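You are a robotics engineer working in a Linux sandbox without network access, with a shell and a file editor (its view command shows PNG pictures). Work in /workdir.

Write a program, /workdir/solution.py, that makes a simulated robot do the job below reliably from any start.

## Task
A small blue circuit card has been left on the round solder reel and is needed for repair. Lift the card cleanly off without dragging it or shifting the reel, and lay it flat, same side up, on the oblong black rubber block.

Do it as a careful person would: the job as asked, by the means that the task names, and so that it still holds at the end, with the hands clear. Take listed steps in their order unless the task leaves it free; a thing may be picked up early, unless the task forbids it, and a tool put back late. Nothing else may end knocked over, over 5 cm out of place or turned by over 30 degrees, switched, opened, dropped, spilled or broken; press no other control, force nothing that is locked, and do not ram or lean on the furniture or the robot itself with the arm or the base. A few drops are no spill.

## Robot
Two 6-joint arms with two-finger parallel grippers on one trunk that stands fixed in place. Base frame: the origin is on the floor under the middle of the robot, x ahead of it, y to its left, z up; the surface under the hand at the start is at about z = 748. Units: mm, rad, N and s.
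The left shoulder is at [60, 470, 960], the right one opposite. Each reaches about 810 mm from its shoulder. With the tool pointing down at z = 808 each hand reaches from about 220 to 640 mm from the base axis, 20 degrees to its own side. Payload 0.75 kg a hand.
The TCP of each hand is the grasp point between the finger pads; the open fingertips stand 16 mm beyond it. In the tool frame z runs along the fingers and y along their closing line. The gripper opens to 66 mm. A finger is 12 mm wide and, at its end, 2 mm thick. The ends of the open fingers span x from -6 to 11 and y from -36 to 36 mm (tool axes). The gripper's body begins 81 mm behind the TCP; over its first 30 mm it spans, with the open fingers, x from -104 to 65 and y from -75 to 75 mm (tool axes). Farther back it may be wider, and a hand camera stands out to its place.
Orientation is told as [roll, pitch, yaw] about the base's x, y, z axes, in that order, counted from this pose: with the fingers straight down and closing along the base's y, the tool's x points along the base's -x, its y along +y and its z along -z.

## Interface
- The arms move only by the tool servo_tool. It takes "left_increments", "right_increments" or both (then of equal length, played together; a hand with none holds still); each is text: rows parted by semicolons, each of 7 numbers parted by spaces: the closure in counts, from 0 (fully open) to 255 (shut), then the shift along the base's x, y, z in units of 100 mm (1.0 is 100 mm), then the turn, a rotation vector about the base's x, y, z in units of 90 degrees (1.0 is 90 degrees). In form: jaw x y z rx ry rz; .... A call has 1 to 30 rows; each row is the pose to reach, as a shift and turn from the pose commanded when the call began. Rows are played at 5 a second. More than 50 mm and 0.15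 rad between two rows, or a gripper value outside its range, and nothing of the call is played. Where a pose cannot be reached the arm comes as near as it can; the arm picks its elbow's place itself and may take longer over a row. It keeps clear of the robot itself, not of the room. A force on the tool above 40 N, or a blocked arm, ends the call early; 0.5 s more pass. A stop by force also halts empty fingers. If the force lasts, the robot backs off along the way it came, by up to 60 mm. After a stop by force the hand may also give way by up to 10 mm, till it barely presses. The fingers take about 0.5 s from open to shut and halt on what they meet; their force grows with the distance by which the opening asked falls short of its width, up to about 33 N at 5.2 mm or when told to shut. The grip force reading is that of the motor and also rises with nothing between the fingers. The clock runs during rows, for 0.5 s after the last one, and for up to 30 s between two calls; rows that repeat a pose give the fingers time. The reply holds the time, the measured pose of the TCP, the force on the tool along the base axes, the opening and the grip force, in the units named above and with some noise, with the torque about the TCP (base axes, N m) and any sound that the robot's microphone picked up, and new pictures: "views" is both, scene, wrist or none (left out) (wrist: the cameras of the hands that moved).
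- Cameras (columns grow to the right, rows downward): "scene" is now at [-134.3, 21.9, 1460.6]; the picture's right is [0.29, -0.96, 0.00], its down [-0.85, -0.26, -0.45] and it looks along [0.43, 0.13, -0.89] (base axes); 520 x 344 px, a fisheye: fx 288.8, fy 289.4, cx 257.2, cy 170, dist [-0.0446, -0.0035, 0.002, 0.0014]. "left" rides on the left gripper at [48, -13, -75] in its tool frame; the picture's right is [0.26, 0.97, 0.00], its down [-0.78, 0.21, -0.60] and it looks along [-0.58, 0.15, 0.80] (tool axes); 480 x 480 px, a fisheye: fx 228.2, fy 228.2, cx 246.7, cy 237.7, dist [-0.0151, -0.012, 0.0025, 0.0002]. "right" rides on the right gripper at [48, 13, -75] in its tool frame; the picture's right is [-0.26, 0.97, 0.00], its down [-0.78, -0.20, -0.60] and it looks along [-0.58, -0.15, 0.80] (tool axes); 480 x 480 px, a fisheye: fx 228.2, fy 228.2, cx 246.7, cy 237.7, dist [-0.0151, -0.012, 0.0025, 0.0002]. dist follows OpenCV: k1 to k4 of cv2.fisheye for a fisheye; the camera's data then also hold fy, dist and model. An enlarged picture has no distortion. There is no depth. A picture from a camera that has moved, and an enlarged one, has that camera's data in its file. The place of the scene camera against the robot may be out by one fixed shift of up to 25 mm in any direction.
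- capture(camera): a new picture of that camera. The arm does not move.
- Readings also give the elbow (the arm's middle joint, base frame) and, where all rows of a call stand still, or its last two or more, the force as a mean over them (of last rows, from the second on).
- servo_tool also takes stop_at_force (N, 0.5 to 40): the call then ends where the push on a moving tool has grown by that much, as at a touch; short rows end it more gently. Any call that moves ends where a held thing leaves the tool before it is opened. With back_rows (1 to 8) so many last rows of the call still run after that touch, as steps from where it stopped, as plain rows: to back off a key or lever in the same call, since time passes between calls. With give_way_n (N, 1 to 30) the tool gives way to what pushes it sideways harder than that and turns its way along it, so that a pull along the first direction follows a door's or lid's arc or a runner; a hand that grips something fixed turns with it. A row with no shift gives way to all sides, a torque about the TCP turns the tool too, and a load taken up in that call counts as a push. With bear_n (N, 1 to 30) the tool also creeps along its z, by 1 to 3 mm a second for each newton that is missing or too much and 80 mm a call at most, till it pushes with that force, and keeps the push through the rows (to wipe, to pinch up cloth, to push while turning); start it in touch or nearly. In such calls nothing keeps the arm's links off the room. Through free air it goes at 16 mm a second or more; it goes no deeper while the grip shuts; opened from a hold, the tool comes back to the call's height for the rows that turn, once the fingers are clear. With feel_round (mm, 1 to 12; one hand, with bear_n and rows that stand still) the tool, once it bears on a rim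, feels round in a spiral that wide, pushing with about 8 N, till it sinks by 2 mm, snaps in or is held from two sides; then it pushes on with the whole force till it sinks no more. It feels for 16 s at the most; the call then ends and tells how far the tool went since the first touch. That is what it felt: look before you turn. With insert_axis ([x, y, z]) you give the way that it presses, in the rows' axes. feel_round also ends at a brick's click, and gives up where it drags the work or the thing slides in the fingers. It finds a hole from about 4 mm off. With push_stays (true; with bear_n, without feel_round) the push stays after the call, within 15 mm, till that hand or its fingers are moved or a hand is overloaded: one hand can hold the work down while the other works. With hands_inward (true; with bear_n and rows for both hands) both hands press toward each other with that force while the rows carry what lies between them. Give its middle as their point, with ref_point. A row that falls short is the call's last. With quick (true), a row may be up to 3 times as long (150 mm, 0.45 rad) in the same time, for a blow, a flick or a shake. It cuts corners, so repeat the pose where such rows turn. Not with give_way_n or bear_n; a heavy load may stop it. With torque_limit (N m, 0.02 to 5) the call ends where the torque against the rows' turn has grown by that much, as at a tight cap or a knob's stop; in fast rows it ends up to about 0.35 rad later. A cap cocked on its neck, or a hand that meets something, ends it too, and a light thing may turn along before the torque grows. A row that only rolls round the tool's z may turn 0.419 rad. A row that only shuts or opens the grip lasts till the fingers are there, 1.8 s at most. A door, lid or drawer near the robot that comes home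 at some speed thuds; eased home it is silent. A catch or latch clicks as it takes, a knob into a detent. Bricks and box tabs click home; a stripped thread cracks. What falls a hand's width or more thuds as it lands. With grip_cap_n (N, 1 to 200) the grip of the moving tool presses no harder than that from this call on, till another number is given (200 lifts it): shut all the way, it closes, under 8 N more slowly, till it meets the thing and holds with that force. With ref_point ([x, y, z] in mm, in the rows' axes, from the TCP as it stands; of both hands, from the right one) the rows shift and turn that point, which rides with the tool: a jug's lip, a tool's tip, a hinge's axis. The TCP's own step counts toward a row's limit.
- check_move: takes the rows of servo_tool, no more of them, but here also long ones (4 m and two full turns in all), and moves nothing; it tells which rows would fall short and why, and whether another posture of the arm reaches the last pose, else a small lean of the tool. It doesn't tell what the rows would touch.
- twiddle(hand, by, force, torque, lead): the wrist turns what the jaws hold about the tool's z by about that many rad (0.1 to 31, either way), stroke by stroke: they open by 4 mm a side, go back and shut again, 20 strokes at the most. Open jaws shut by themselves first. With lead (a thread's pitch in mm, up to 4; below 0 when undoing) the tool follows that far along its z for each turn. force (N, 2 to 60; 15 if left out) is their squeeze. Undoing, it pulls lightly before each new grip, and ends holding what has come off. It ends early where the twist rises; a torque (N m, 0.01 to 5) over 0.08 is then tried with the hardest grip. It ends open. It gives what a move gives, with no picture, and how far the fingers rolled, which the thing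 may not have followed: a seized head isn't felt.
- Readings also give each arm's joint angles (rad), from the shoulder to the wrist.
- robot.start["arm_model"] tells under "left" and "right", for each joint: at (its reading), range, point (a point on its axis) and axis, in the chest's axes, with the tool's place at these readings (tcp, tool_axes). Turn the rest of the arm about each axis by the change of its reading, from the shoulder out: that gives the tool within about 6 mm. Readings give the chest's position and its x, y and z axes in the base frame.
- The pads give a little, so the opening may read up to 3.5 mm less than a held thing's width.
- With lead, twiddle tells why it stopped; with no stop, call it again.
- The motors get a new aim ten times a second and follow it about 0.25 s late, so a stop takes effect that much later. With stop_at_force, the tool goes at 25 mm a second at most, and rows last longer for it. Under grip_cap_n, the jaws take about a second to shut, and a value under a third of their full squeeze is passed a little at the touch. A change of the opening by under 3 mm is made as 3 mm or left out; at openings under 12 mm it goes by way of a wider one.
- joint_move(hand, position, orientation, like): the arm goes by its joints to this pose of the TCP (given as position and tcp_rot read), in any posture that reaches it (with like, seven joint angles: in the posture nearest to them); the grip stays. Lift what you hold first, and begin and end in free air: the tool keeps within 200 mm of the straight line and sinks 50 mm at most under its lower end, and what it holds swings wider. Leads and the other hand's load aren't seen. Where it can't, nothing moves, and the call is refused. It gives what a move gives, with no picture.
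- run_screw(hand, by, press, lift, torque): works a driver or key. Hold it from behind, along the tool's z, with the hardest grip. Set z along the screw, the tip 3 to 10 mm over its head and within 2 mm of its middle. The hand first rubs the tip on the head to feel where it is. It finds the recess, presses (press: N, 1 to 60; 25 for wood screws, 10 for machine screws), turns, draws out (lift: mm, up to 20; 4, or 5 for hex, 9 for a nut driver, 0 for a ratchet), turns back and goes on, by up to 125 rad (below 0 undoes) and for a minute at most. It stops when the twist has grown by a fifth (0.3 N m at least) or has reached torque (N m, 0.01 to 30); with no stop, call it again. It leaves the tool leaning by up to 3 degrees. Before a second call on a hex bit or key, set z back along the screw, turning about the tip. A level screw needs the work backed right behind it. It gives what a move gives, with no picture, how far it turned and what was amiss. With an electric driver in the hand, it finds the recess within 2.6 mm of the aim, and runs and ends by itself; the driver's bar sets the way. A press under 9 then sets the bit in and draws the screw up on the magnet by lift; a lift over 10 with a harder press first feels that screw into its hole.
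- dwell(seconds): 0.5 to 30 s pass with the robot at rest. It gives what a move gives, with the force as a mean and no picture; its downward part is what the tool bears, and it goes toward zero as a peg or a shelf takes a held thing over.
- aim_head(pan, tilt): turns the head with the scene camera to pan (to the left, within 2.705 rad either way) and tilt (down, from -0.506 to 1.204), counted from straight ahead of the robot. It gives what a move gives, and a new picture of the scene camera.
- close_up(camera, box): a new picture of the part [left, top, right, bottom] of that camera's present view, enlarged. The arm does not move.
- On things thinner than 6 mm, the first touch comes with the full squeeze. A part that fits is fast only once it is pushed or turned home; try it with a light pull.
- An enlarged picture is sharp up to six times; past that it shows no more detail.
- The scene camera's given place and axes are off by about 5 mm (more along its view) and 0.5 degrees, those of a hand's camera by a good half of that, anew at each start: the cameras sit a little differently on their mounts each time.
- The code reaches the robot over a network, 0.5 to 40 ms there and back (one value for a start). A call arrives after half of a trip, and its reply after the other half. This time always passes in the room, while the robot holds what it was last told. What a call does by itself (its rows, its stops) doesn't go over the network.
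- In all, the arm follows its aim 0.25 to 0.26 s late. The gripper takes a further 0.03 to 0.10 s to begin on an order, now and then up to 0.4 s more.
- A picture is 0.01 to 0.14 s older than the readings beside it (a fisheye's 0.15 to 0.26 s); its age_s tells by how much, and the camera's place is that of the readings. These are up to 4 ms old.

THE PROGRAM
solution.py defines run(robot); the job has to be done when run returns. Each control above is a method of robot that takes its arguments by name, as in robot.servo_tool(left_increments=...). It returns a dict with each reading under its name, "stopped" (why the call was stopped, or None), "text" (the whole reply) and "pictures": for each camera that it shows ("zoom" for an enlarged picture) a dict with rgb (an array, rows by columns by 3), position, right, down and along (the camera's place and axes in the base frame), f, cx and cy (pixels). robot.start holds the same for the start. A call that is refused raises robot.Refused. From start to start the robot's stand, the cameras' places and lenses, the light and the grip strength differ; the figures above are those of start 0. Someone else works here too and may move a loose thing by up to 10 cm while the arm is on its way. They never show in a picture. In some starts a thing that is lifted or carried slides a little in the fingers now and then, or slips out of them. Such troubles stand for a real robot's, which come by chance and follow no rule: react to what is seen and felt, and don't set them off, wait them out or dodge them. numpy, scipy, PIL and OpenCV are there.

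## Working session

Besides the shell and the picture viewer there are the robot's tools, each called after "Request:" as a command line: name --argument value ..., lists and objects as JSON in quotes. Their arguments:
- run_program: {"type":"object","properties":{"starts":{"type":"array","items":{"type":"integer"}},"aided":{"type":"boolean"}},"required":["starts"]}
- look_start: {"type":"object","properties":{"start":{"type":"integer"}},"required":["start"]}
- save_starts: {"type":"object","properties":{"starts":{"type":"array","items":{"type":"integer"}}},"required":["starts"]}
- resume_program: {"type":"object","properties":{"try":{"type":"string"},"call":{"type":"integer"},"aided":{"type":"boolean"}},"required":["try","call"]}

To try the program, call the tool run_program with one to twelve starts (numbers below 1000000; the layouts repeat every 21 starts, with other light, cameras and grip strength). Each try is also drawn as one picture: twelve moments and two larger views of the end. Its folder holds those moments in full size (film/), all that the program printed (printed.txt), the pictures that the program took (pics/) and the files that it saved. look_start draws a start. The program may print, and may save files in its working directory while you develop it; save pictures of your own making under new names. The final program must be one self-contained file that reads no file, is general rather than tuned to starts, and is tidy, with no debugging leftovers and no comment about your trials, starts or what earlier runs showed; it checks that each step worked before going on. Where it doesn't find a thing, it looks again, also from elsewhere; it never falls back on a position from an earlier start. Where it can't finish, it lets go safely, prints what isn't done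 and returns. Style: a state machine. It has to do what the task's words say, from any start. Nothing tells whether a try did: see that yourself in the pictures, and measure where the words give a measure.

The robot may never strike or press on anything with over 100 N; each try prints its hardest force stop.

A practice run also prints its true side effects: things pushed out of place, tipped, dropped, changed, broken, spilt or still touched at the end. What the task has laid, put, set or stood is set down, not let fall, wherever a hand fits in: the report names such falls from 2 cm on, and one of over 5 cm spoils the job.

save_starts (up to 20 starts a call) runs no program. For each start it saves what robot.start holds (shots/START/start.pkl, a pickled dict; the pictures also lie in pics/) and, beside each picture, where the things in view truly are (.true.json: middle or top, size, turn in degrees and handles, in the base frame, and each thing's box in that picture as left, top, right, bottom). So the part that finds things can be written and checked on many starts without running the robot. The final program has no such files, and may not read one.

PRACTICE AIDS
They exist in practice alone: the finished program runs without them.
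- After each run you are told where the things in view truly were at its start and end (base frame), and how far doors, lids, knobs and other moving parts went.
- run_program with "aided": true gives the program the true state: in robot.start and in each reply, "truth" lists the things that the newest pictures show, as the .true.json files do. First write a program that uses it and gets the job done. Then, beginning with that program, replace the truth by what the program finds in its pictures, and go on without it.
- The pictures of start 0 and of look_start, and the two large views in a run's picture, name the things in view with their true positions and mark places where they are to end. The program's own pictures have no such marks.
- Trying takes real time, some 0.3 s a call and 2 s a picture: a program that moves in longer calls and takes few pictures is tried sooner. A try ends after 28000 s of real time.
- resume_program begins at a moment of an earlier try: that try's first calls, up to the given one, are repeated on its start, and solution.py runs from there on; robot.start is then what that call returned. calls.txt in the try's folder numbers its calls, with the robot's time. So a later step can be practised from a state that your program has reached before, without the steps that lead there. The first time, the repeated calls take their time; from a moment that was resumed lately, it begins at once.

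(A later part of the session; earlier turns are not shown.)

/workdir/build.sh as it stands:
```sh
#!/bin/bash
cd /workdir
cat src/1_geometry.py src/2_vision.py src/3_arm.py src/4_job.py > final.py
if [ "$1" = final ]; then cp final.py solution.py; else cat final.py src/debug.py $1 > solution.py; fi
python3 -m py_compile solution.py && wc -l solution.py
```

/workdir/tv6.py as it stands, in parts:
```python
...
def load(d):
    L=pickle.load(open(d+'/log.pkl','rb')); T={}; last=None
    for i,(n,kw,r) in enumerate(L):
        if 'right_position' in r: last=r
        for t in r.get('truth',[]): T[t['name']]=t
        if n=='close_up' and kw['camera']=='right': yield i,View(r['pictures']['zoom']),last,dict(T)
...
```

View /workdir/runs/032_start1084/film.png

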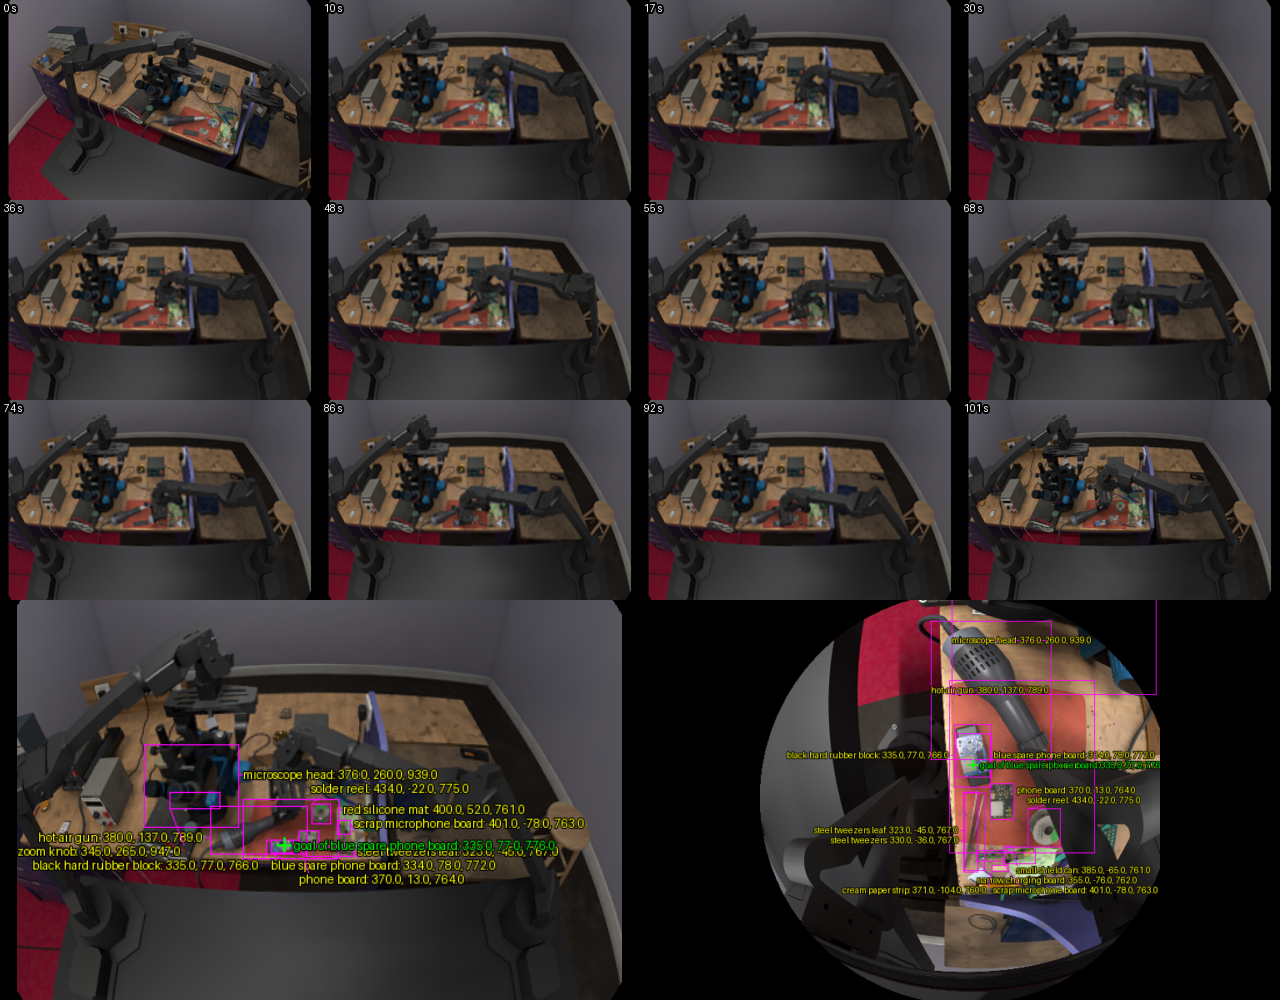

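```bash
cd /workdir; python - <<'E'
import glob
from PIL import Image, ImageDraw
for st,lo,hi in (('1084',18,78),('5088',18,100)):
    fs=[f for f in sorted(glob.glob(f'runs/032_start{st}/pics/*zoom.png')) if lo<=int(f.split('/')[-1][:3])<=hi]
    W=300; n=7
    M=Image.new('RGB',(W*n,W*((len(fs)+n-1)//n)))
    for i,f in enumerate(fs):
        im=Image.open(f).convert('RGB'); im.thumbnail((W,W))
        ImageDraw.Draw(im).text((4,4),f.split('/')[-1],fill=(255,255,0))
        M.paste(im,((i%n)*W,(i//n)*W))
    M.save(f'/workdir/m032_{st}.png'); print(len(fs))
E
```

```text
22
29
```

View /workdir/m032_1084.png

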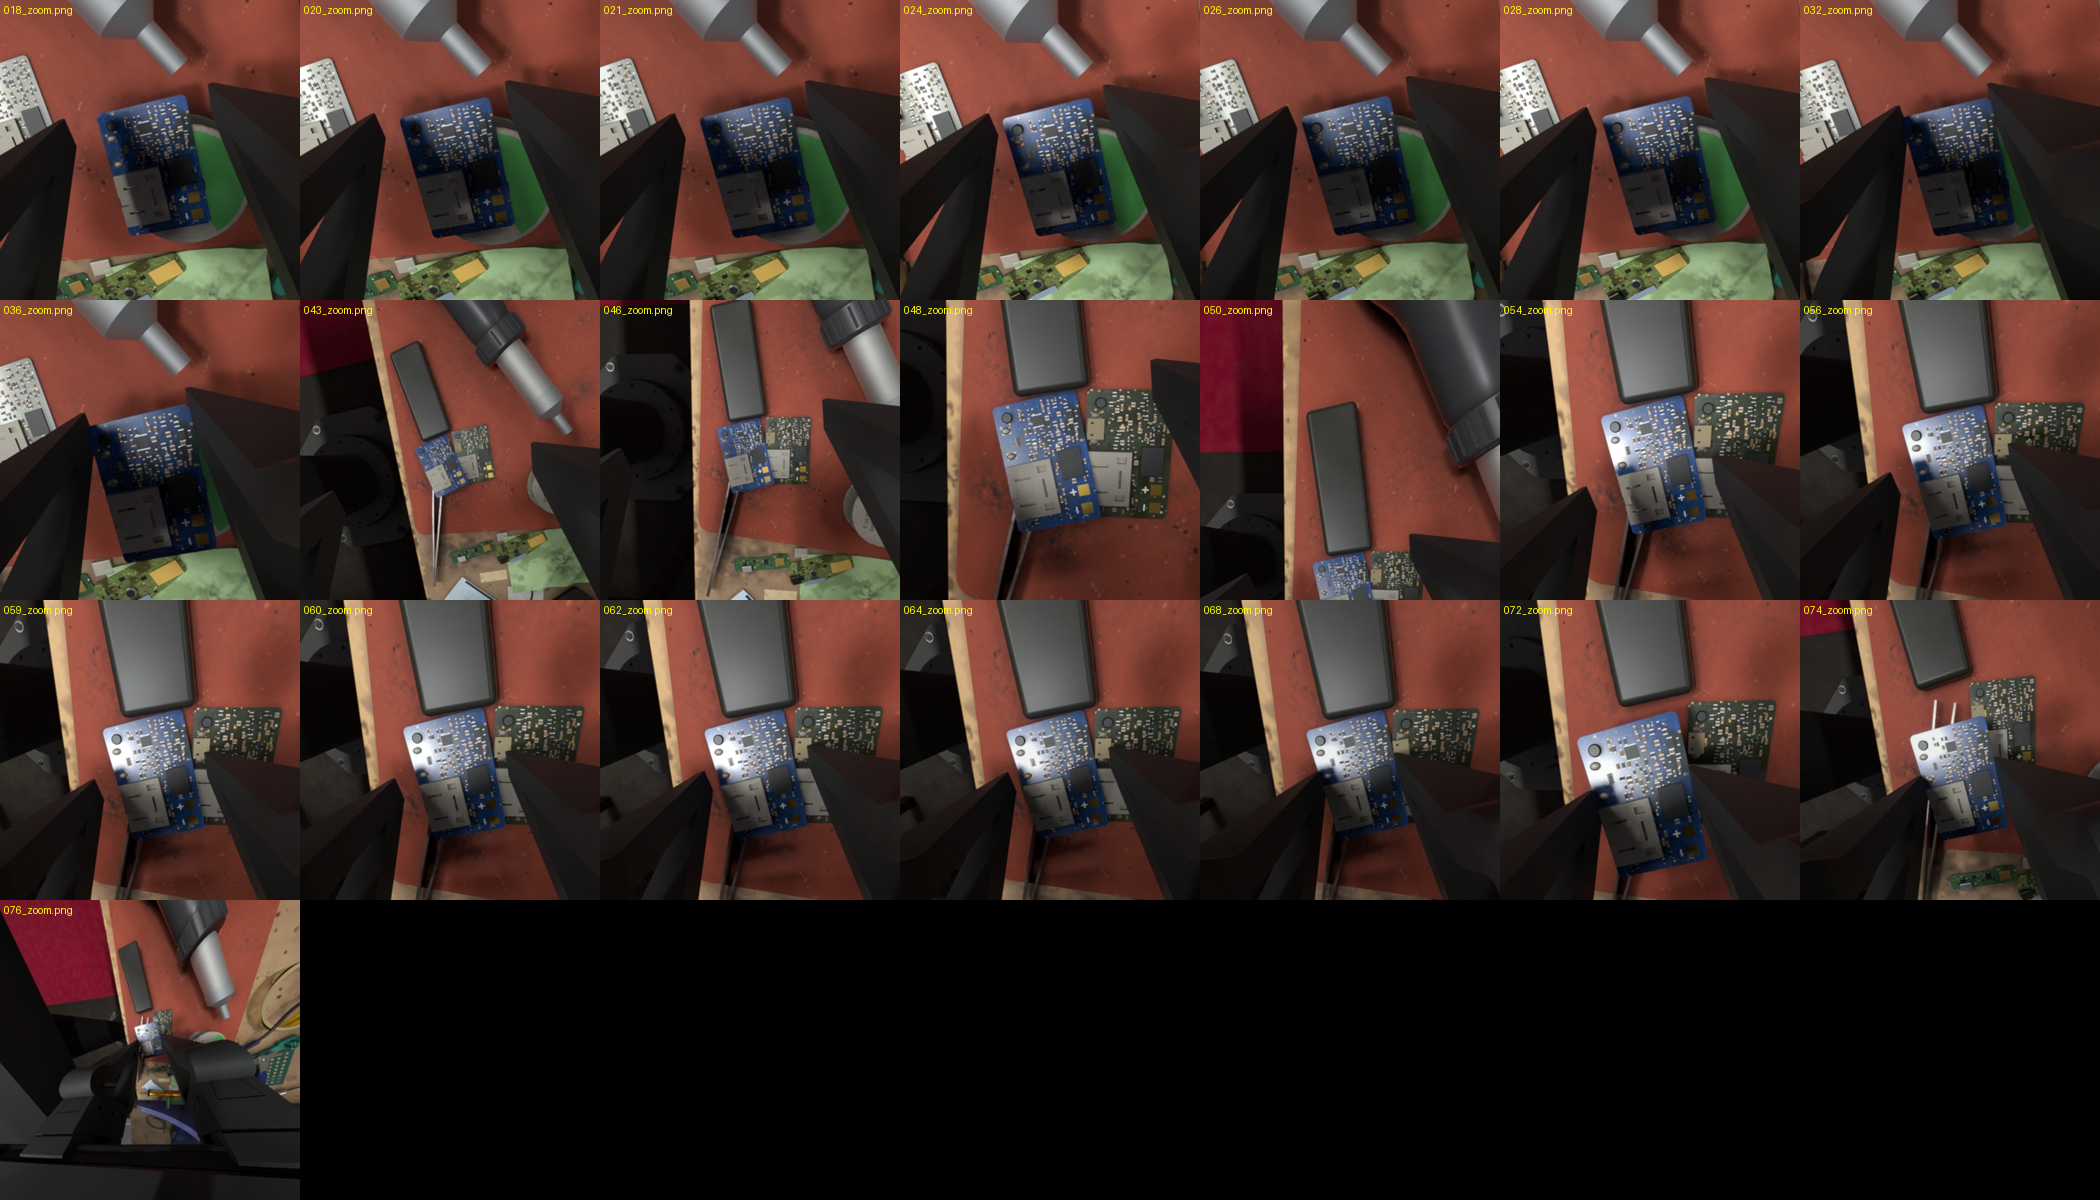

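View /workdir/m032_5088.png

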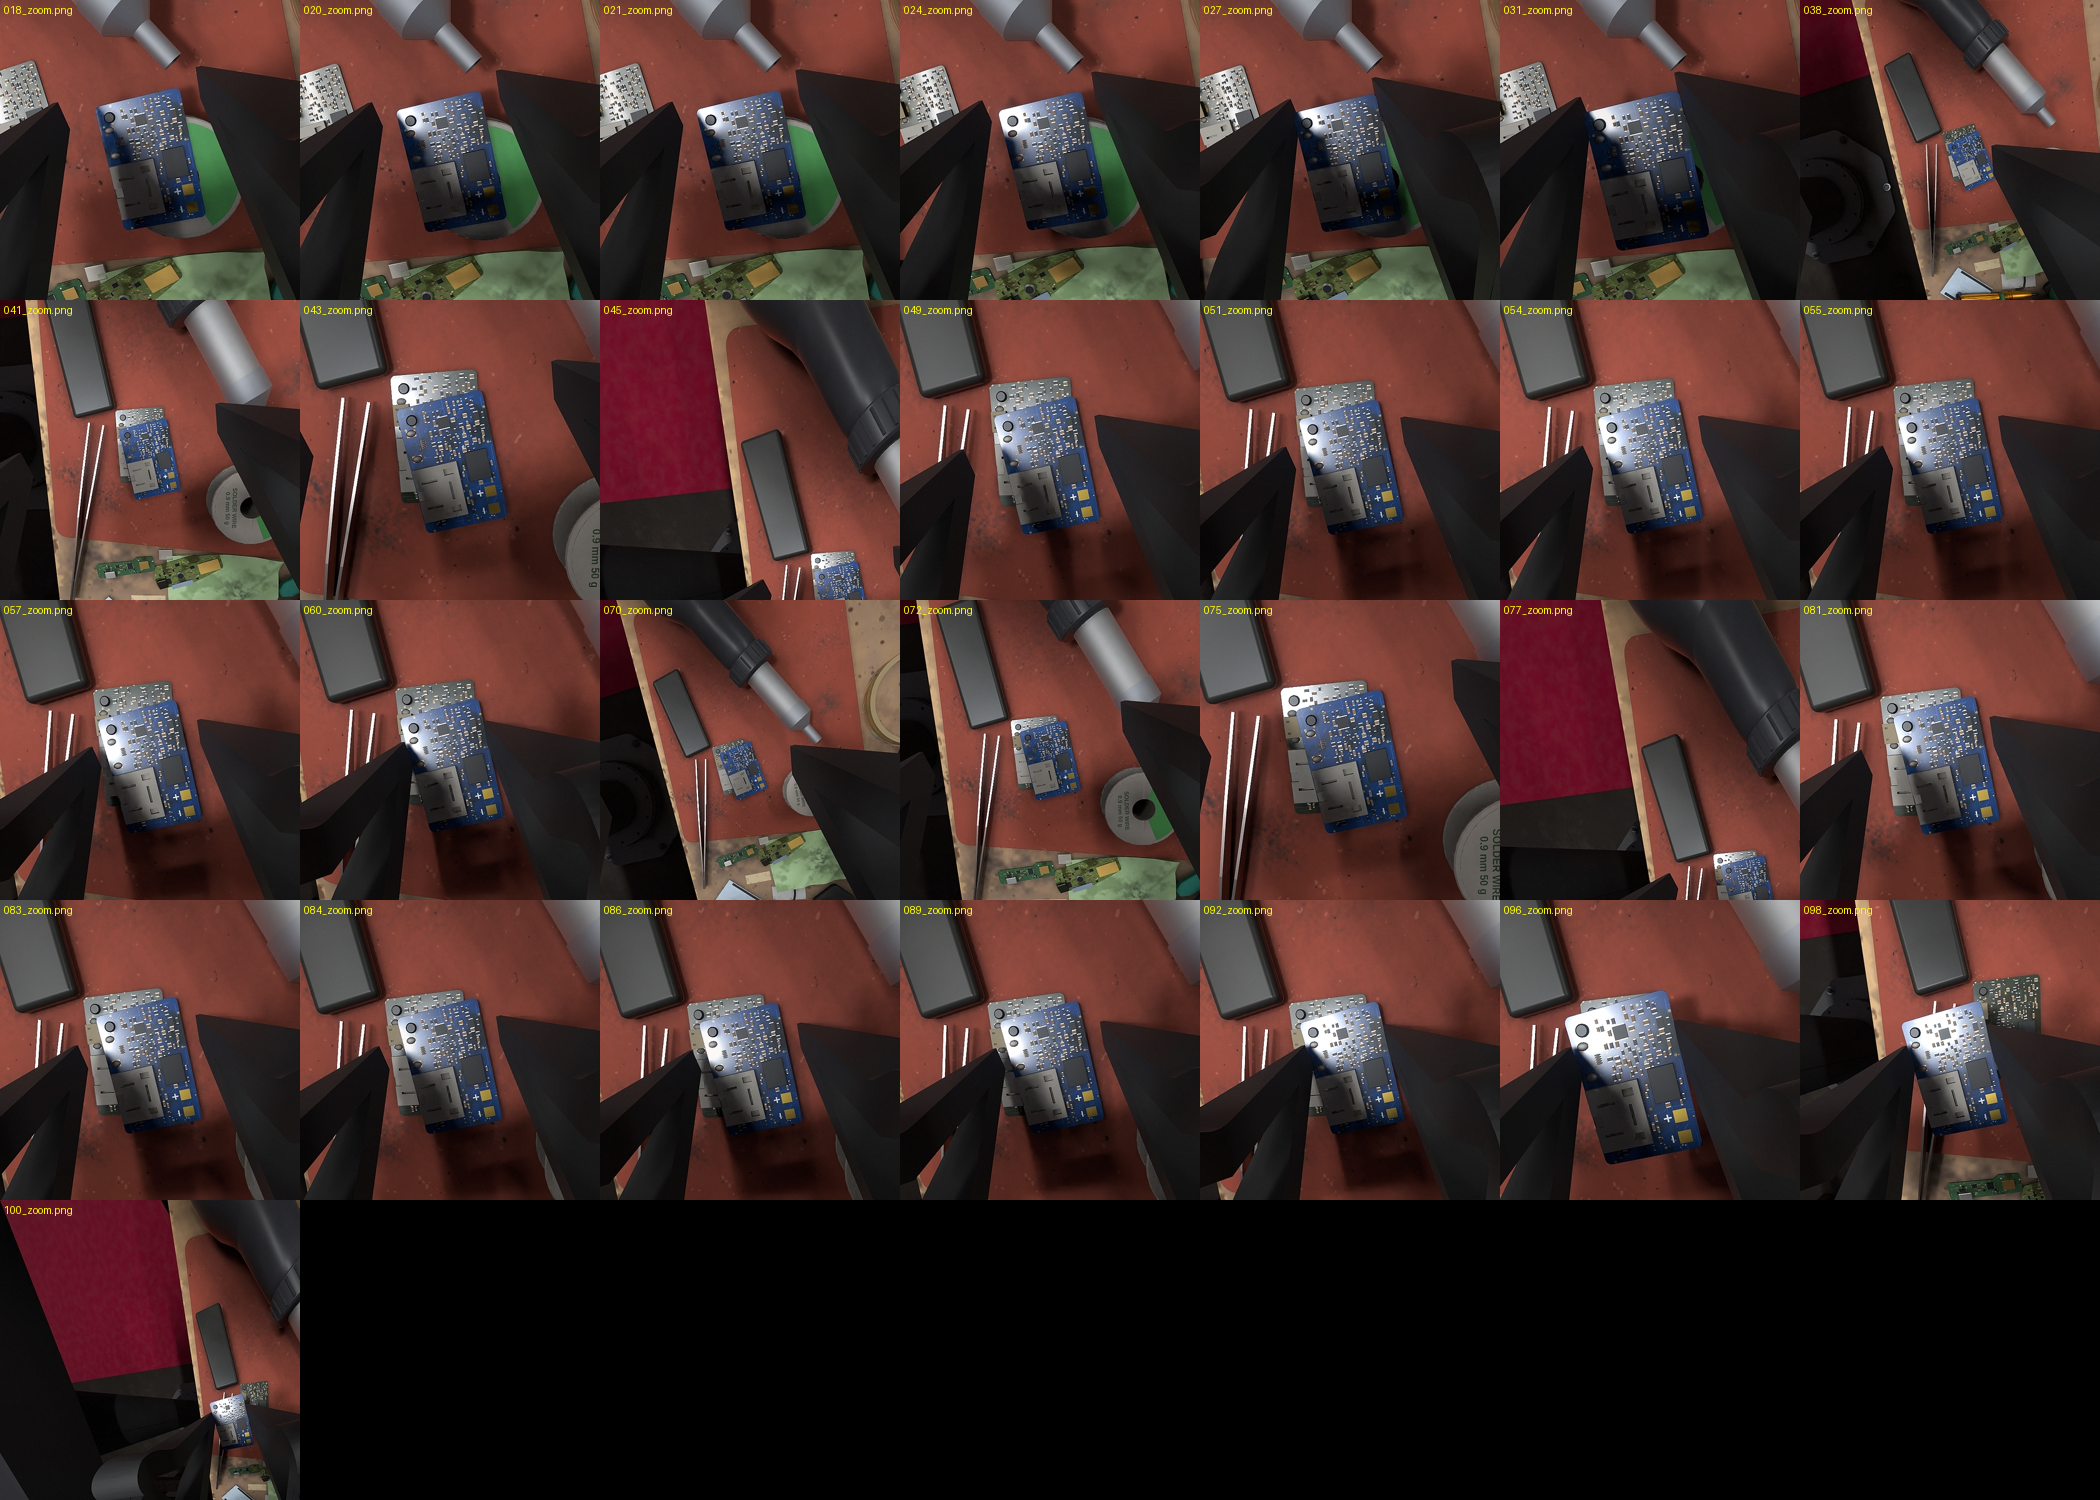

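```bash
cd /workdir; cp solution.py solution_final_v5.py; ./build.sh
```

```text
1222 solution.py
```

Request:
run_program --starts '[1084,5088]' --aided true

```text
start 1084: the program ran to its end; ended at 68 s after 57 calls; force stops 0; side effects: none; picture: runs/033_start1084/film.png
truly, at the start (base frame, mm): blue spare phone board middle [430.0, -16.0, 788.0], turned -92.0 degrees; black hard rubber block middle [335.0, 75.0, 766.0], turned -80.0 degrees; solder reel middle [437.0, -24.0, 775.0], turned -90.0 degrees; zoom knob middle [345.0, 265.0, 947.0], turned to 60.0 degrees (shut 0.0, open 240.0); microscope head middle [376.0, 260.0, 939.0], slid to -0.3 (shut -20.0, open 30.0); ring lamp dial middle [328.0, 267.0, 866.0], turned to 0.0 degrees (shut 0.0, open 180.0); hot-air gun middle [378.0, 139.0, 789.0], turned -61.0 degrees; focus knob middle [515.0, 241.0, 863.0], turned to -3.2 degrees (shut -200.0, open 300.0); lid middle [376.0, 327.0, 787.0], turned -90.0 degrees; microscope middle [425.0, 349.0, 895.0], turned -98.0 degrees; green tip cleaner tin middle [376.0, 327.0, 781.0], turned -90.0 degrees; small phone display middle [344.0, -128.0, 761.0], turned -136.0 degrees; gold screwdriver middle [373.0, -139.0, 767.0], turned -9.0 degrees; steel tweezers leaf middle [323.0, -45.0, 767.0], turned to -0.0 degrees (shut 0.0, open 4.0); red silicone mat middle [400.0, 52.0, 761.0], turned -90.0 degrees; syringe plunger middle [400.0, -148.0, 780.0], slid to 0.0 (shut 0.0, open 45.0)
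truly, at the end (base frame, mm): blue spare phone board middle [333.0, 74.0, 772.0], turned -79.0 degrees; black hard rubber block middle [335.0, 75.0, 766.0], turned -80.0 degrees; solder reel middle [436.0, -23.0, 775.0], turned -90.0 degrees; hot-air gun middle [379.0, 137.0, 789.0], turned -61.0 degrees; burnt charging port middle [358.0, 24.0, 765.0], turned -89.0 degrees; phone board middle [371.0, 14.0, 764.0], turned -89.0 degrees; red silicone mat middle [400.0, 52.0, 761.0], turned -90.0 degrees; steel tweezers leaf middle [323.0, -45.0, 767.0], turned to -0.0 degrees (shut 0.0, open 4.0); steel tweezers middle [330.0, -36.0, 767.0], turned 77.0 degrees; zoom knob middle [345.0, 265.0, 947.0], turned to 60.0 degrees (shut 0.0, open 240.0); microscope head middle [376.0, 260.0, 939.0], slid to -0.3 (shut -20.0, open 30.0); ring lamp dial middle [328.0, 267.0, 866.0], turned to 0.0 degrees (shut 0.0, open 180.0); narrow charging board middle [355.0, -76.0, 762.0], turned -171.0 degrees; scrap microphone board middle [401.0, -78.0, 763.0], turned -162.0 degrees; cream paper strip middle [371.0, -104.0, 760.0], its own corners [[358.0, -99.0, 760.0], [358.0, -109.0, 760.0], [384.0, -109.0, 760.0], [384.0, -99.0, 760.0]], 100% lying open; green wiping cloth middle [425.0, -94.0, 764.0], its own corners [[386.0, -66.0, 762.0], [387.0, -124.0, 763.0], [461.0, -120.0, 768.0], [464.0, -68.0, 768.0]], 93% lying open
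truly, parts that move: zoom knob turns from 0 (shut) to 240 (open) degrees: 60 at the start, 60 to 60 on the way, 60 at the end; microscope head slides from -20 (shut) to 30 (open) mm: -0.3 at the start, -0.3 to -0.3 on the way, -0.3 at the end; ring lamp dial turns from 0 (shut) to 180 (open) degrees: 0 at the start, 0 to 0 on the way, 0 at the end; focus knob turns from -200 (shut) to 300 (open) degrees: -3.2 at the start, -3.2 to -3.2 on the way, -3.2 at the end; steel tweezers leaf turns from 0 (shut) to 4 (open) degrees: -0 at the start, -0 to -0 on the way, -0 at the end; syringe plunger slides from 0 (shut) to 45 (open) mm: 0 at the start, 0 to 0 on the way, 0 at the end
The card lies flat on the block.

start 5088: the program ran to its end; ended at 150 s after 117 calls; force stops 0; side effects: none; picture: runs/033_start5088/film.png
truly, at the start (base frame, mm): blue spare phone board middle [479.0, -16.0, 788.0], turned -92.0 degrees; black hard rubber block middle [385.0, 75.0, 766.0], turned -80.0 degrees; solder reel middle [487.0, -24.0, 775.0], turned -90.0 degrees; zoom knob middle [395.0, 265.0, 947.0], turned to 60.0 degrees (shut 0.0, open 240.0); microscope head middle [426.0, 260.0, 939.0], slid to -0.3 (shut -20.0, open 30.0); ring lamp dial middle [378.0, 267.0, 866.0], turned to 0.0 degrees (shut 0.0, open 180.0); syringe plunger middle [450.0, -148.0, 780.0], slid to 0.0 (shut 0.0, open 45.0); hot-air gun middle [428.0, 139.0, 789.0], turned -61.0 degrees; gold screwdriver middle [423.0, -139.0, 767.0], turned -9.0 degrees; grey rubber boot middle [412.0, -158.0, 762.0], turned -115.0 degrees; small phone display middle [394.0, -128.0, 761.0], turned -136.0 degrees; cream paper strip middle [421.0, -104.0, 760.0], its own corners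 [[408.0, -99.0, 760.0], [408.0, -109.0, 760.0], [434.0, -109.0, 760.0], [434.0, -99.0, 760.0]], 100% lying open; paper scrap middle [449.0, -128.0, 760.0], its own corners [[433.0, -117.0, 760.0], [431.0, -134.0, 760.0], [465.0, -138.0, 760.0], [467.0, -121.0, 760.0]], 100% lying open; flux syringe middle [518.0, -153.0, 776.0], turned 175.0 degrees; narrow charging board middle [405.0, -76.0, 762.0], turned -171.0 degrees; black speaker box middle [491.0, -145.0, 764.0], turned -90.0 degrees
truly, at the end (base frame, mm): blue spare phone board middle [386.0, 76.0, 772.0], turned -80.0 degrees; black hard rubber block middle [385.0, 75.0, 766.0], turned -80.0 degrees; solder reel middle [486.0, -23.0, 775.0], turned -90.0 degrees; burnt charging port middle [408.0, 23.0, 765.0], turned -89.0 degrees; hot-air gun middle [429.0, 138.0, 789.0], turned -61.0 degrees; phone board middle [421.0, 13.0, 764.0], turned -89.0 degrees; red silicone mat middle [450.0, 52.0, 761.0], turned -90.0 degrees; steel tweezers leaf middle [373.0, -45.0, 767.0], turned to -0.0 degrees (shut 0.0, open 4.0); steel tweezers middle [380.0, -36.0, 767.0], turned 79.0 degrees; microscope head middle [426.0, 260.0, 939.0], slid to -0.3 (shut -20.0, open 30.0); zoom knob middle [395.0, 265.0, 947.0], turned to 60.0 degrees (shut 0.0, open 240.0); small shield can middle [435.0, -66.0, 761.0], turned -90.0 degrees; narrow charging board middle [405.0, -76.0, 762.0], turned -171.0 degrees; ring lamp dial middle [378.0, 267.0, 866.0], turned to 0.0 degrees (shut 0.0, open 180.0); scrap microphone board middle [451.0, -78.0, 763.0], turned -162.0 degrees; cream paper strip middle [421.0, -104.0, 760.0], its own corners [[408.0, -99.0, 760.0], [408.0, -109.0, 760.0], [434.0, -109.0, 760.0], [434.0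, -99.0, 760.0]], 100% lying open
truly, parts that move: zoom knob turns from 0 (shut) to 240 (open) degrees: 60 at the start, 60 to 60 on the way, 60 at the end; microscope head slides from -20 (shut) to 30 (open) mm: -0.3 at the start, -0.3 to -0.3 on the way, -0.3 at the end; ring lamp dial turns from 0 (shut) to 180 (open) degrees: 0 at the start, 0 to 0 on the way, 0 at the end; syringe plunger slides from 0 (shut) to 45 (open) mm: 0 at the start, 0 to 0 on the way, 0 at the end; steel tweezers leaf turns from 0 (shut) to 4 (open) degrees: -0 at the start, -0 to -0 on the way, -0 at the end
FIND_BLOCK was halted: stopped in row 10 (right hand): the held thing left the tool; the commanded pose is now the measured one
CARRY was halted: stopped in row 6 (right hand): the held thing left the tool; the commanded pose is now the measured one
The card lies flat on the block.
```

```bash
cd /workdir; ./build.sh final; cmp solution.py solution_final_v5.py; cat > reeltrack.py <<'E'
import pickle,sys,numpy as np
for d in sys.argv[1:]:
    L=pickle.load(open(d+'/log.pkl','rb')); print('==',d); last={}
    for i,(n,kw,r) in enumerate(L):
        for t in r.get('truth',[]):
            k=t['name']
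            if k in('solder reel','blue spare phone board') and (i<48):
                v=(tuple(t['centre']),t['yaw'],t['tilt'])
                if last.get(k)!=v: print(i,n,'%.1f'%r['t'],'op',r.get('right_opening'),k[:6],v); last[k]=v
E
python reeltrack.py runs/033_start1084 runs/033_start5088; sed -n 1,70p runs/033_start1084/trace.txt | cut -c1-260
```

```text
1167 solution.py
== runs/033_start1084
0 start 0.0 op 66.1 blue s ((430.0, -16.0, 788.0), -92.0, 0)
0 start 0.0 op 66.1 solder ((437.0, -24.0, 775.0), -90.0, 0)
1 servo_tool 1.7 op 66.1 blue s ((429.0, -16.0, 788.0), -92.0, 0)
2 joint_move 2.6 op 66.1 blue s ((428.0, -15.0, 788.0), -92.0, 0)
33 servo_tool 36.7 op 31.5 blue s ((430.0, -13.0, 799.0), -92.0, 1)
34 servo_tool 38.8 op 31.5 blue s ((427.0, -15.0, 803.0), -92.0, 0)
36 servo_tool 41.8 op 31.5 blue s ((346.0, 1.0, 803.0), -80.0, 6)
SURVEY
   2 t=2.6 swing [ 266.4 -115.8 1107.4] sag [  0 -23  -4   0   1   0]
  -> FIND_CARD card - block [355.1  83.8 765.0] y102.0 s0.0 q [1.04, 0.23, 1.11, -0.0, 1.85, 1.04] op 66.1 0.0 | blue [428.0, -15.0, 788.0] y-92.0 t0 sold [437.0, -24.0, 775.0] y-90.0 t0 blac [335.0, 75.0, 766.0] y-80.0 t0
FIND_CARD
   5 t=6.4 swing [434.7 -16.3 984.5] sag [  0 -29  -4   1  -2   1]
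  -> MEASURE card [434.9  -4.1 785.6] y84.9 s2.4 block [355.1  83.8 765.0] y102.0 s0.0 q [0.78, 0.65, 0.91, 0.32, 1.3, 2.3] op 66.1 0.0 | blue [428.0, -15.0, 788.0] y-92.0 t0 sold [437.0, -24.0, 775.0] y-90.0 t0 blac [335.0, 75.0, 766.0] y-80.0 t0
MEASURE
   7 t=9.8 want [  1.8  25.9 -84.2] got [  0.9  23.2 -84.9] dq [  42   90  123  -12 -261   68] err [  2   8 -17   0   5   5] sag [  1 -24  -9   1  -1   3] op 66.1
   9 t=12.8 want [ -5.5  -1.9 -51.5] got [ -5.0  -1.9 -52.9] dq [   0   45   96   46 -124  -98] err [ 0 -4  4  3 -1 -5] sag [  0 -26  -8   2  -1   1] op 66.1
      calibrated True [-0.7 -0.7 -0.8]
      level 2.07 tilt [ 1.9 -0.3  0.9]
  -> APPROACH card [424.6  -9.8 788.3] y87.2 s0.0 block [326.2  83.9 761.8] y99.4 s0.0 q [0.82, 0.78, 1.14, 0.35, 0.91, 2.27] op 66.1 0.0 | blue [428.0, -15.0, 788.0] y-92.0 t0 sold [437.0, -24.0, 775.0] y-90.0 t0 blac [335.0, 75.0, 766.0] y-80.0 t0
APPROACH
   14 t=16.9 jaws 42 moved [-0.7 -0.7 -0.5] dq [ 0 -1  2 -1  2  0] op 42.2 blue [428.0, -15.0, 788.0] y-92.0 t0 sold [437.0, -24.0, 775.0] y-90.0 t0 blac [335.0, 75.0, 766.0] y-80.0 t0
   15 t=19.2 want [ -3.7   2.4 -24.0] got [ -2.6   2.8 -24.4] dq [  36   55  -42 -115   14   76] err [ 1 -6 11  2 -7 -1] sag [  1 -31  -4   3  -3   1] op 42.2
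      level 0.71 tilt [ 1.8 -1.0  0.8]
   17 t=21.6 want [ -1.4  -0.2 -13.2] got [ -0.9   0.9 -12.0] dq [ -2   9  33  22 -51 -21] err [-1 -2  9  3 -5 -6] sag [  0 -32  -2   4  -5  -1] op 42.2
      level 0.22 tilt [ 2.0 -0.8  0.9]
      nudge [-0.6 -1.2 -1.4] [-0.1 -0.2  0.2] shares [-1.2 -0.4  0.1 -0.0 -0.0 -0.2] blue [428.0, -15.0, 788.0] y-92.0 t0 sold [437.0, -24.0, 775.0] y-90.0 t0 blac [335.0, 75.0, 766.0] y-80.0 t0
   19 t=23.6 want [-0.5 -1.5 -0.6] got [-1.0 -1.9 -0.6] dq [ 0  0  0 -6  8  0] err [ 0  1 -2 -1 -1 -1] sag [  0 -32  -2   4  -5  -2] op 42.2
      level 0.01 tilt [ 2.0 -0.8  0.9]
      level 0.02 tilt [ 2.0 -0.8  0.9]
      nudge [  0.2   0.8 -10.6] [ 0.5 -0.3  0.0] shares [-5.4  0.3  4.6 -0.1  0.1 -0.1] blue [428.0, -15.0, 788.0] y-92.0 t0 sold [437.0, -24.0, 775.0] y-90.0 t0 blac [335.0, 75.0, 766.0] y-80.0 t0
   22 t=26.2 want [ -0.0   0.1 -10.4] got [ 0.4  0.8 -9.6] dq [  0   0  44  16 -71 -20] err [ 0 -1  4 -1 -1  1] sag [  0 -32  -1   3  -6  -1] op 42.2
      level 0.06 tilt [ 2.1 -0.8  0.9]
      nudge [-0.0 -0.3 -1.0] [-1.0  0.6  0.3] shares [-1.0 -0.3  0.2  0.4 -0.3  0.1] blue [428.0, -15.0, 788.0] y-92.0 t0 sold [437.0, -24.0, 775.0] y-90.0 t0 blac [335.0, 75.0, 766.0] y-80.0 t0
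   24 t=28.1 want [-0.3 -0.9 -0.4] got [-0.5 -1.6 -2.3] dq [ 0  0  0 -4  4  0] err [ 0  0 -7 -1  8  1] sag [  0 -32  -3   3  -3  -1] op 42.2
      level 0.10 tilt [ 2.2 -0.8  1.0]
      nudge [0.3 1.5 1.3] [-0.7  0.6  0.2] shares [ 1.7  0.0 -0.1  0.3 -0.2  0.1] blue [428.0, -15.0, 788.0] y-92.0 t0 sold [437.0, -24.0, 775.0] y-90.0 t0 blac [335.0, 75.0, 766.0] y-80.0 t0
   26 t=30.1 want [0.1 1.6 0.6] got [0.5 2.4 1.2] dq [ 0  0  0  8 -6 -5] err [ 0  1 -1 -4  5  6] sag [  0 -32  -3   2  -2   1] op 42.2
      level 0.11 tilt [ 2.1 -0.8  0.9]
      nudge [-0.3 -1.1  0.1] [-1.5  0.9  0.1] shares [-1.1 -0.7 -0.5  0.4 -0.4  0.3] blue [428.0, -15.0, 788.0] y-92.0 t0 sold [437.0, -24.0, 775.0] y-90.0 t0 blac [335.0, 75.0, 766.0] y-80.0 t0
   28 t=32.0 want [-0.5 -1.1 -0.5] got [ 0.2 -1.4 -0.4] dq [ 0  0  0 -4  6  7] err [ 0  0  0  5  2 -7] sag [  0 -32  -3   3  -1  -1] op 42.2
      level 0.07 tilt [ 2.1 -0.8  0.9]
  -> GRIP card [424.1  -9.9 788.9] y87.4 s0.0 block [326.2  83.9 761.8] y99.4 s0.0 q [0.85, 0.85, 1.16, 0.26, 0.82, 2.32] op 42.2 0.1 | blue [428.0, -15.0, 788.0] y-92.0 t0 sold [437.0, -24.0, 775.0] y-90.0 t0 blac [335.0, 75.0, 766.0] y-80.0 t0
     cornerB in card [18.9 -0.5 -6.1] lean 20.6 yaxis [-0.6  0.6] card in block [-108.6  -81.3   27.1]
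GRIP
   30 t=33.2 jaws 36 moved [-0.1  0.3 -0.2] dq [ 0  0  2  4 -3 -3] op 36.1 blue [428.0, -15.0, 788.0] y-92.0 t0 sold [437.0, -24.0, 775.0] y-90.0 t0 blac [335.0, 75.0, 766.0] y-80.0 t0
   31 t=34.3 jaws 0 moved [-0.4 -0.7 -0.2] dq [ 0  0 -1 -4  5  1] op 31.5 blue [428.0, -15.0, 788.0] y-92.0 t0 sold [437.0, -24.0, 775.0] y-90.0 t0 blac [335.0, 75.0, 766.0] y-80.0 t0
  -> LIFT card [424.2 -10.4 789.2] y87.4 s0.2 block [326.2  83.9 761.8] y99.4 s0.0 q [0.85, 0.85, 1.16, 0.26, 0.82, 2.31] op 31.5 9.4 | blue [428.0, -15.0, 788.0] y-92.0 t0 sold [437.0, -24.0, 775.0] y-90.0 t0 blac [335.0, 75.0, 766.0] y-80.0 t0
     cornerB in card [18.8  0.0 -6.5] lean 20.6 yaxis [-0.5  0.4] card in block [-109.0  -81.3   27.4]
LIFT
   33 t=36.7 want [ 1.7  2.0 10.0] got [ 1.8  2.4 11.6] dq [  0 -17   0   0   0   0] err [-1  4 -2  2  3 -6] sag [  0 -29  -4   4   0  -3] op 31.5
   34 t=38.8 want [-1.8 -2.4  3.4] got [-2.7 -2.3  3.4] dq [-1 -5 -8 -5 33  5] err [ 0  0  0 -2 -4  5] sag [  0 -29  -4   3  -1  -2] op 31.5
  -> FIND_BLOCK card [423.5 -10.6 803.6] y87.6 s0.9 block [326.2  83.9 761.8] y99.4 s0.0 q [0.85, 0.83, 1.15, 0.26, 0.85, 2.32] op 31.5 8.7 | blue [427.0, -15.0, 803.0] y-92.0 t0 sold [437.0, -24.0, 775.0] y-90.0 t0 blac [335.0, 75.0, 766.0] y-80.0 t0
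     cornerB in card [18.9 -0.1 -6.1] lean 21.1 yaxis [-0.5  1.2] card in block [-109.1  -80.6   41.8]
FIND_BLOCK
   36 t=41.8 want [-87.7  15.4   0.2] got [-85.1  15.9   1.0] dq [ 129 -118  231   61 -105 -140] err [ 3 -3  7  0 -2 -2] sag [  1 -31  -2   3  -2  -2] op 31.5
  -> CARRY card [341.6   5.9 803.2] y98.7 s5.4 block [331.8  80.5 769.5] y99.2 s0.0 q [0.98, 0.71, 1.38, 0.32, 0.75, 2.18] op 31.5 9.0 | blue [345.0, 1.0, 803.0] y-80.0 t6 sold [437.0, -24.0, 775.0] y-90.0 t0 blac [335.0, 75.0, 766.0] y-80.0 t0
CARRY
   40 t=45.5 want [ -4.3  40.9 -14.3] got [ -5.5  39.6 -15.0] dq [  68  174 -310 -140  185  170] err [ -1   5 -12   0   6   3] sag [  1 -27  -5   3   0  -2] op 31.5
      both True card in block [-39.3  -0.2  18.9] true [-37.5   0.5  17.5] block [329.9  83.6 769.5] B [18.4  0.0 -6.0] slope 0.2
   42 t=48.5 want [-4.6 41.9 -5.9] got [-5.1 41.9 -6.2] dq [  43  166 -309  -30  130   83] err [-1 -4  7  2 -7  3] sag [  0 -30  -3   4  -2  -1] op 31.5
  -> LOWER card [336.3  44.7 789.4] y99.4 s0.2 block [329.9  83.6 769.5] y99.0 s0.0 q [1.09, 1.05, 0.76, 0.14, 1.07, 2.43] op 31.5 9.0 | blue [337.0, 80.0, 783.0] y-80.0 t1 sold [437.0, -24.0, 775.0] y-90.0 t0 blac [335.0, 75.0, 766.0] y-80.0 t0
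LOWER
      both True card in block [ 4.9 -2.7 12.3] true [ 4.6 -2.8 11.5] block [329.5  80.9 769.9] B [18.4  0.1 -6.3] slope 0.2
      nudge [-1.0 -3.7  0.0] [ 0.1  0.2 -0.1] shares [-1.0  1.2  0.0  0.1 -0.1 -0.0] blue [337.0, 80.0, 783.0] y-80.0 t1 sold [437.0, -24.0, 775.0] y-90.0 t0 blac [335.0, 75.0, 766.0] y-80.0 t0
   44 t=50.7 want [-1.0 -2.7 -0.8] got [-1.2 -2.7 -2.8] dq [ 0  0  0 -3 15  3] err [ 0  0 -7 -1 10  1] sag [  0 -30  -5   3   0   0] op 31.5
      both True card in block [ 2.5 -0.9 10.0] true [ 2.0 -0.3  8.5] block [329.5  81.1 769.8] B [18.4  0.0 -6.2] slope 0.9
   46 t=53.2 want [-0.4 -0.7 -3.0] got [-1.1 -1.1 -4.5] dq [0 5 0 0 0 0] err [ 0 -5  6 -2 -7  0] sag [  0 -34  -3   3  -2   0] op 31.5
      both True card in block [1.8 0.7 5.9] true [1.2 0.8 4.5] block [329.7  80.9 769.9] B [18.4  0.1 -6.3] slope 1.3
   48 t=55.6 want [-0.4 -0.7 -3.0] got [-0.7 -0.5 -2.3] dq [0 5 0 0 0 0] err [ 0 -3  9 -2 -9  2] sag [  0 -36  -1   2  -4   0] op 31.5
      both True card in block [1.5 1.1 3.3] true [1.3 1.8 2.5] block [329.3  80.9 770.0] B [18.4  0.1 -6.4] slope 1.5
   50 t=58.3 want [-0.2 -0.3 -1.3] got [-0.1 -1.1 -2.1] dq [0 2 0 0 0 0] err [  0   5 -13   0  10   1] sag [  1 -32  -5   2  -2   0] op 31.5
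      both True card in block [-0.1  1.2  1.2] true [-0.6  2.1  0.5] block [329.4  80.9 769.7] B [18.5  0.1 -6.5] slope 0.1
  -> RELEASE card [328.2  80.6 771.8] y99.5 s0.1 block [329.4  80.9 769.7] y99.3 s0.0 q [1.09, 1.07, 0.77, 0.15, 1.08, 2.43] op 31.5 9.5 | blue [333.0, 74.0, 772.0] y-79.0 t0 sold [436.0, -24.0, 775.0] y-90.0 t0 blac [335.0, 75.0, 766.0] y-80.0 t0
     cornerB in card [18.5  0.1 -6.5] lean 14.3 yaxis [-0.0 -0.2] card in block [-0.1  1.2  2.2]
RELEASE
   52 t=59.3 jaws 42 moved [-0.1 -0.1  0.2] dq [ 0 -1  0  0  1  0] op 41.4 blue [333.0, 74.0, 772.0] y-79.0 t0 sold [436.0, -23.0, 775.0] y-90.0 t0 blac [335.0, 75.0, 766.0] y-80.0 t0
   53 t=61.6 want [ 1.3  2.5 10.0] got [-0.0  0.8  5.2] dq [  0 -16   0   0   0   0] err [ 0 -4 -8 -3  3  2] sag [  1 -35  -7   1  -1   1] op 41.4Traceback (most recent call last):
  File "/workdir/reeltrack.py", line 9, in <module>
    if last.get(k)!=v: print(i,n,'%.1f'%r['t'],'op',r.get('right_opening'),k[:6],v); last[k]=v
                                        ~^^^^^
KeyError: 't'
```

```bash
cd /workdir; cat > reeltrack.py <<'E'
import pickle,sys,numpy as np
for d in sys.argv[1:]:
    L=pickle.load(open(d+'/log.pkl','rb')); print('==',d); last={}; T=0; P=None; op=None
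    for i,(n,kw,r) in enumerate(L):
        T=r.get('t',T); P=r.get('right_position',P); op=r.get('right_opening',op)
        for t in r.get('truth',[]):
            k=t['name']
            if k in('solder reel','hot-air gun','red silicone mat','black hard rubber block','phone board','steel tweezers'):
                v=(tuple(t['centre']),t['yaw'],t.get('tilt'))
                if last.get(k)!=v: print(i,n,'%.1f'%T,'tcp',P,'op',op,k[:12],v); last[k]=v
E
python reeltrack.py runs/033_start1084 runs/033_start5088
```

```text
== runs/033_start1084
0 start 0.0 tcp [265.0, -118.0, 1081.4] op 66.1 black hard r ((335.0, 75.0, 766.0), -80.0, 0)
0 start 0.0 tcp [265.0, -118.0, 1081.4] op 66.1 solder reel ((437.0, -24.0, 775.0), -90.0, 0)
0 start 0.0 tcp [265.0, -118.0, 1081.4] op 66.1 hot-air gun ((378.0, 139.0, 789.0), -61.0, 19)
0 start 0.0 tcp [265.0, -118.0, 1081.4] op 66.1 red silicone ((400.0, 52.0, 761.0), -90.0, 0)
1 servo_tool 1.7 tcp [265.0, -117.9, 1081.5] op 66.1 steel tweeze ((330.0, -36.0, 767.0), 77.0, 0)
1 servo_tool 1.7 tcp [265.0, -117.9, 1081.5] op 66.1 hot-air gun ((378.0, 138.0, 789.0), -61.0, 19)
5 joint_move 6.4 tcp [434.7, -16.3, 984.5] op 66.1 phone board ((371.0, 14.0, 764.0), -89.0, 0)
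36 servo_tool 41.8 tcp [339.5, 21.9, 813.7] op 31.5 hot-air gun ((379.0, 138.0, 789.0), -61.0, 19)
50 servo_tool 58.3 tcp [325.8, 98.0, 780.8] op 31.5 solder reel ((436.0, -24.0, 775.0), -90.0, 0)
50 servo_tool 58.3 tcp [325.8, 98.0, 780.8] op 31.5 hot-air gun ((379.0, 137.0, 788.0), -61.0, 19)
51 close_up 58.3 tcp [325.8, 98.0, 780.8] op 31.5 hot-air gun ((379.0, 137.0, 789.0), -61.0, 19)
52 servo_tool 59.3 tcp [325.7, 97.9, 781.0] op 41.4 solder reel ((436.0, -23.0, 775.0), -90.0, 0)
== runs/033_start5088
0 start 0.0 tcp [376.7, -181.9, 1000.5] op 66.1 black hard r ((385.0, 75.0, 766.0), -80.0, 0)
0 start 0.0 tcp [376.7, -181.9, 1000.5] op 66.1 solder reel ((487.0, -24.0, 775.0), -90.0, 0)
0 start 0.0 tcp [376.7, -181.9, 1000.5] op 66.1 hot-air gun ((428.0, 139.0, 789.0), -61.0, 19)
2 joint_move 3.0 tcp [378.6, -179.5, 1106.0] op 66.1 hot-air gun ((428.0, 138.0, 789.0), -61.0, 19)
5 joint_move 6.9 tcp [469.7, -43.8, 986.8] op 66.1 phone board ((421.0, 14.0, 764.0), -89.0, 0)
5 joint_move 6.9 tcp [469.7, -43.8, 986.8] op 66.1 steel tweeze ((380.0, -36.0, 767.0), 77.0, 0)
7 servo_tool 10.3 tcp [476.8, 2.2, 900.3] op 66.1 red silicone ((450.0, 52.0, 761.0), -90.0, 0)
36 servo_tool 42.3 tcp [392.7, 10.8, 813.6] op 0.0 steel tweeze ((380.0, -36.0, 767.0), 79.0, 0)
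36 servo_tool 42.3 tcp [392.7, 10.8, 813.6] op 0.0 hot-air gun ((429.0, 138.0, 789.0), -61.0, 19)
56 servo_tool 69.4 tcp [403.5, 1.1, 786.4] op 42.0 solder reel ((486.0, -24.0, 775.0), -90.0, 0)
58 servo_tool 71.4 tcp [403.2, 1.1, 786.2] op 42.0 solder reel ((486.0, -23.0, 775.0), -90.0, 0)
59 servo_tool 72.5 tcp [403.0, 0.5, 786.4] op 35.6 phone board ((421.0, 13.0, 764.0), -89.0, 0)
```

```bash
cd /workdir; cat > solution.py <<'E'
def run(robot):
    r = robot.capture(camera="scene")
    for t in r.get("truth", []):
        if t["name"] in ("solder reel", "blue spare phone board", "black hard rubber block", "red silicone mat"):
            print(t["name"], t["centre"], t["yaw"], t.get("tilt"))
E
```

```text
(no output)
```

Request:
resume_program --try "032_start1084" --call 31 --aided true

```text
start 1084: the program ran to its end; ended at 36 s after 1 calls; force stops 0; side effects: spare board is still touched; picture: runs/034_start1084/film.png
truly, at the start (base frame, mm): blue spare phone board middle [430.0, -16.0, 788.0], turned -92.0 degrees; black hard rubber block middle [335.0, 75.0, 766.0], turned -80.0 degrees; solder reel middle [437.0, -24.0, 775.0], turned -90.0 degrees; zoom knob middle [345.0, 265.0, 947.0], turned to 60.0 degrees (shut 0.0, open 240.0); microscope head middle [376.0, 260.0, 939.0], slid to -0.3 (shut -20.0, open 30.0); ring lamp dial middle [328.0, 267.0, 866.0], turned to 0.0 degrees (shut 0.0, open 180.0); hot-air gun middle [378.0, 139.0, 789.0], turned -61.0 degrees; focus knob middle [515.0, 241.0, 863.0], turned to -3.2 degrees (shut -200.0, open 300.0); lid middle [376.0, 327.0, 787.0], turned -90.0 degrees; microscope middle [425.0, 349.0, 895.0], turned -98.0 degrees; green tip cleaner tin middle [376.0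, 327.0, 781.0], turned -90.0 degrees; small phone display middle [344.0, -128.0, 761.0], turned -136.0 degrees; gold screwdriver middle [373.0, -139.0, 767.0], turned -9.0 degrees; steel tweezers leaf middle [323.0, -45.0, 767.0], turned to -0.0 degrees (shut 0.0, open 4.0); red silicone mat middle [400.0, 52.0, 761.0], turned -90.0 degrees; syringe plunger middle [400.0, -148.0, 780.0], slid to 0.0 (shut 0.0, open 45.0)
truly, at the end (base frame, mm): blue spare phone board middle [427.0, -16.0, 804.0], turned -92.0 degrees; black hard rubber block middle [335.0, 75.0, 766.0], turned -80.0 degrees; solder reel middle [437.0, -24.0, 775.0], turned -90.0 degrees; phone board middle [371.0, 14.0, 764.0], turned -89.0 degrees; red silicone mat middle [400.0, 52.0, 761.0], turned -90.0 degrees; burnt charging port middle [358.0, 24.0, 765.0], turned -89.0 degrees; small shield can middle [385.0, -65.0, 761.0], turned -90.0 degrees; scrap microphone board middle [401.0, -78.0, 763.0], turned -162.0 degrees; stubby blue screwdriver middle [515.0, -30.0, 764.0], turned 37.0 degrees; green wiping cloth middle [425.0, -94.0, 764.0], its own corners [[386.0, -66.0, 762.0], [387.0, -124.0, 763.0], [461.0, -120.0, 768.0], [464.0, -68.0, 768.0]], 93% lying open; blue side cutters middle [507.0, -82.0, 771.0], turned -90.0 degrees; narrow charging board middle [355.0, -76.0, 762.0], turned -171.0 degrees; steel tweezers middle [330.0, -36.0, 767.0], turned 77.0 degrees; clear tape roll middle [535.0, 32.0, 768.0], turned 28.0 degrees; steel tweezers leaf middle [323.0, -45.0, 767.0], turned to -0.0 degrees (shut 0.0, open 4.0); teal cleaning toothbrush middle [522.0, -57.0, 768.0], turned -148.0 degrees
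truly, parts that move: zoom knob turns from 0 (shut) to 240 (open) degrees: 60 at the start, 60 to 60 on the way, 60 at the end; microscope head slides from -20 (shut) to 30 (open) mm: -0.3 at the start, -0.3 to -0.3 on the way, -0.3 at the end; ring lamp dial turns from 0 (shut) to 180 (open) degrees: 0 at the start, 0 to 0 on the way, 0 at the end; focus knob turns from -200 (shut) to 300 (open) degrees: -3.2 at the start, -3.2 to -3.2 on the way, -3.2 at the end; steel tweezers leaf turns from 0 (shut) to 4 (open) degrees: -0 at the start, -0 to -0 on the way, -0 at the end; syringe plunger slides from 0 (shut) to 45 (open) mm: 0 at the start, 0 to 0 on the way, 0 at the end
blue spare phone board [427.0, -16.0, 804.0] -92.0 0
black hard rubber block [335.0, 75.0, 766.0] -80.0 0
solder reel [437.0, -24.0, 775.0] -90.0 0
red silicone mat [400.0, 52.0, 761.0] -90.0 0
```

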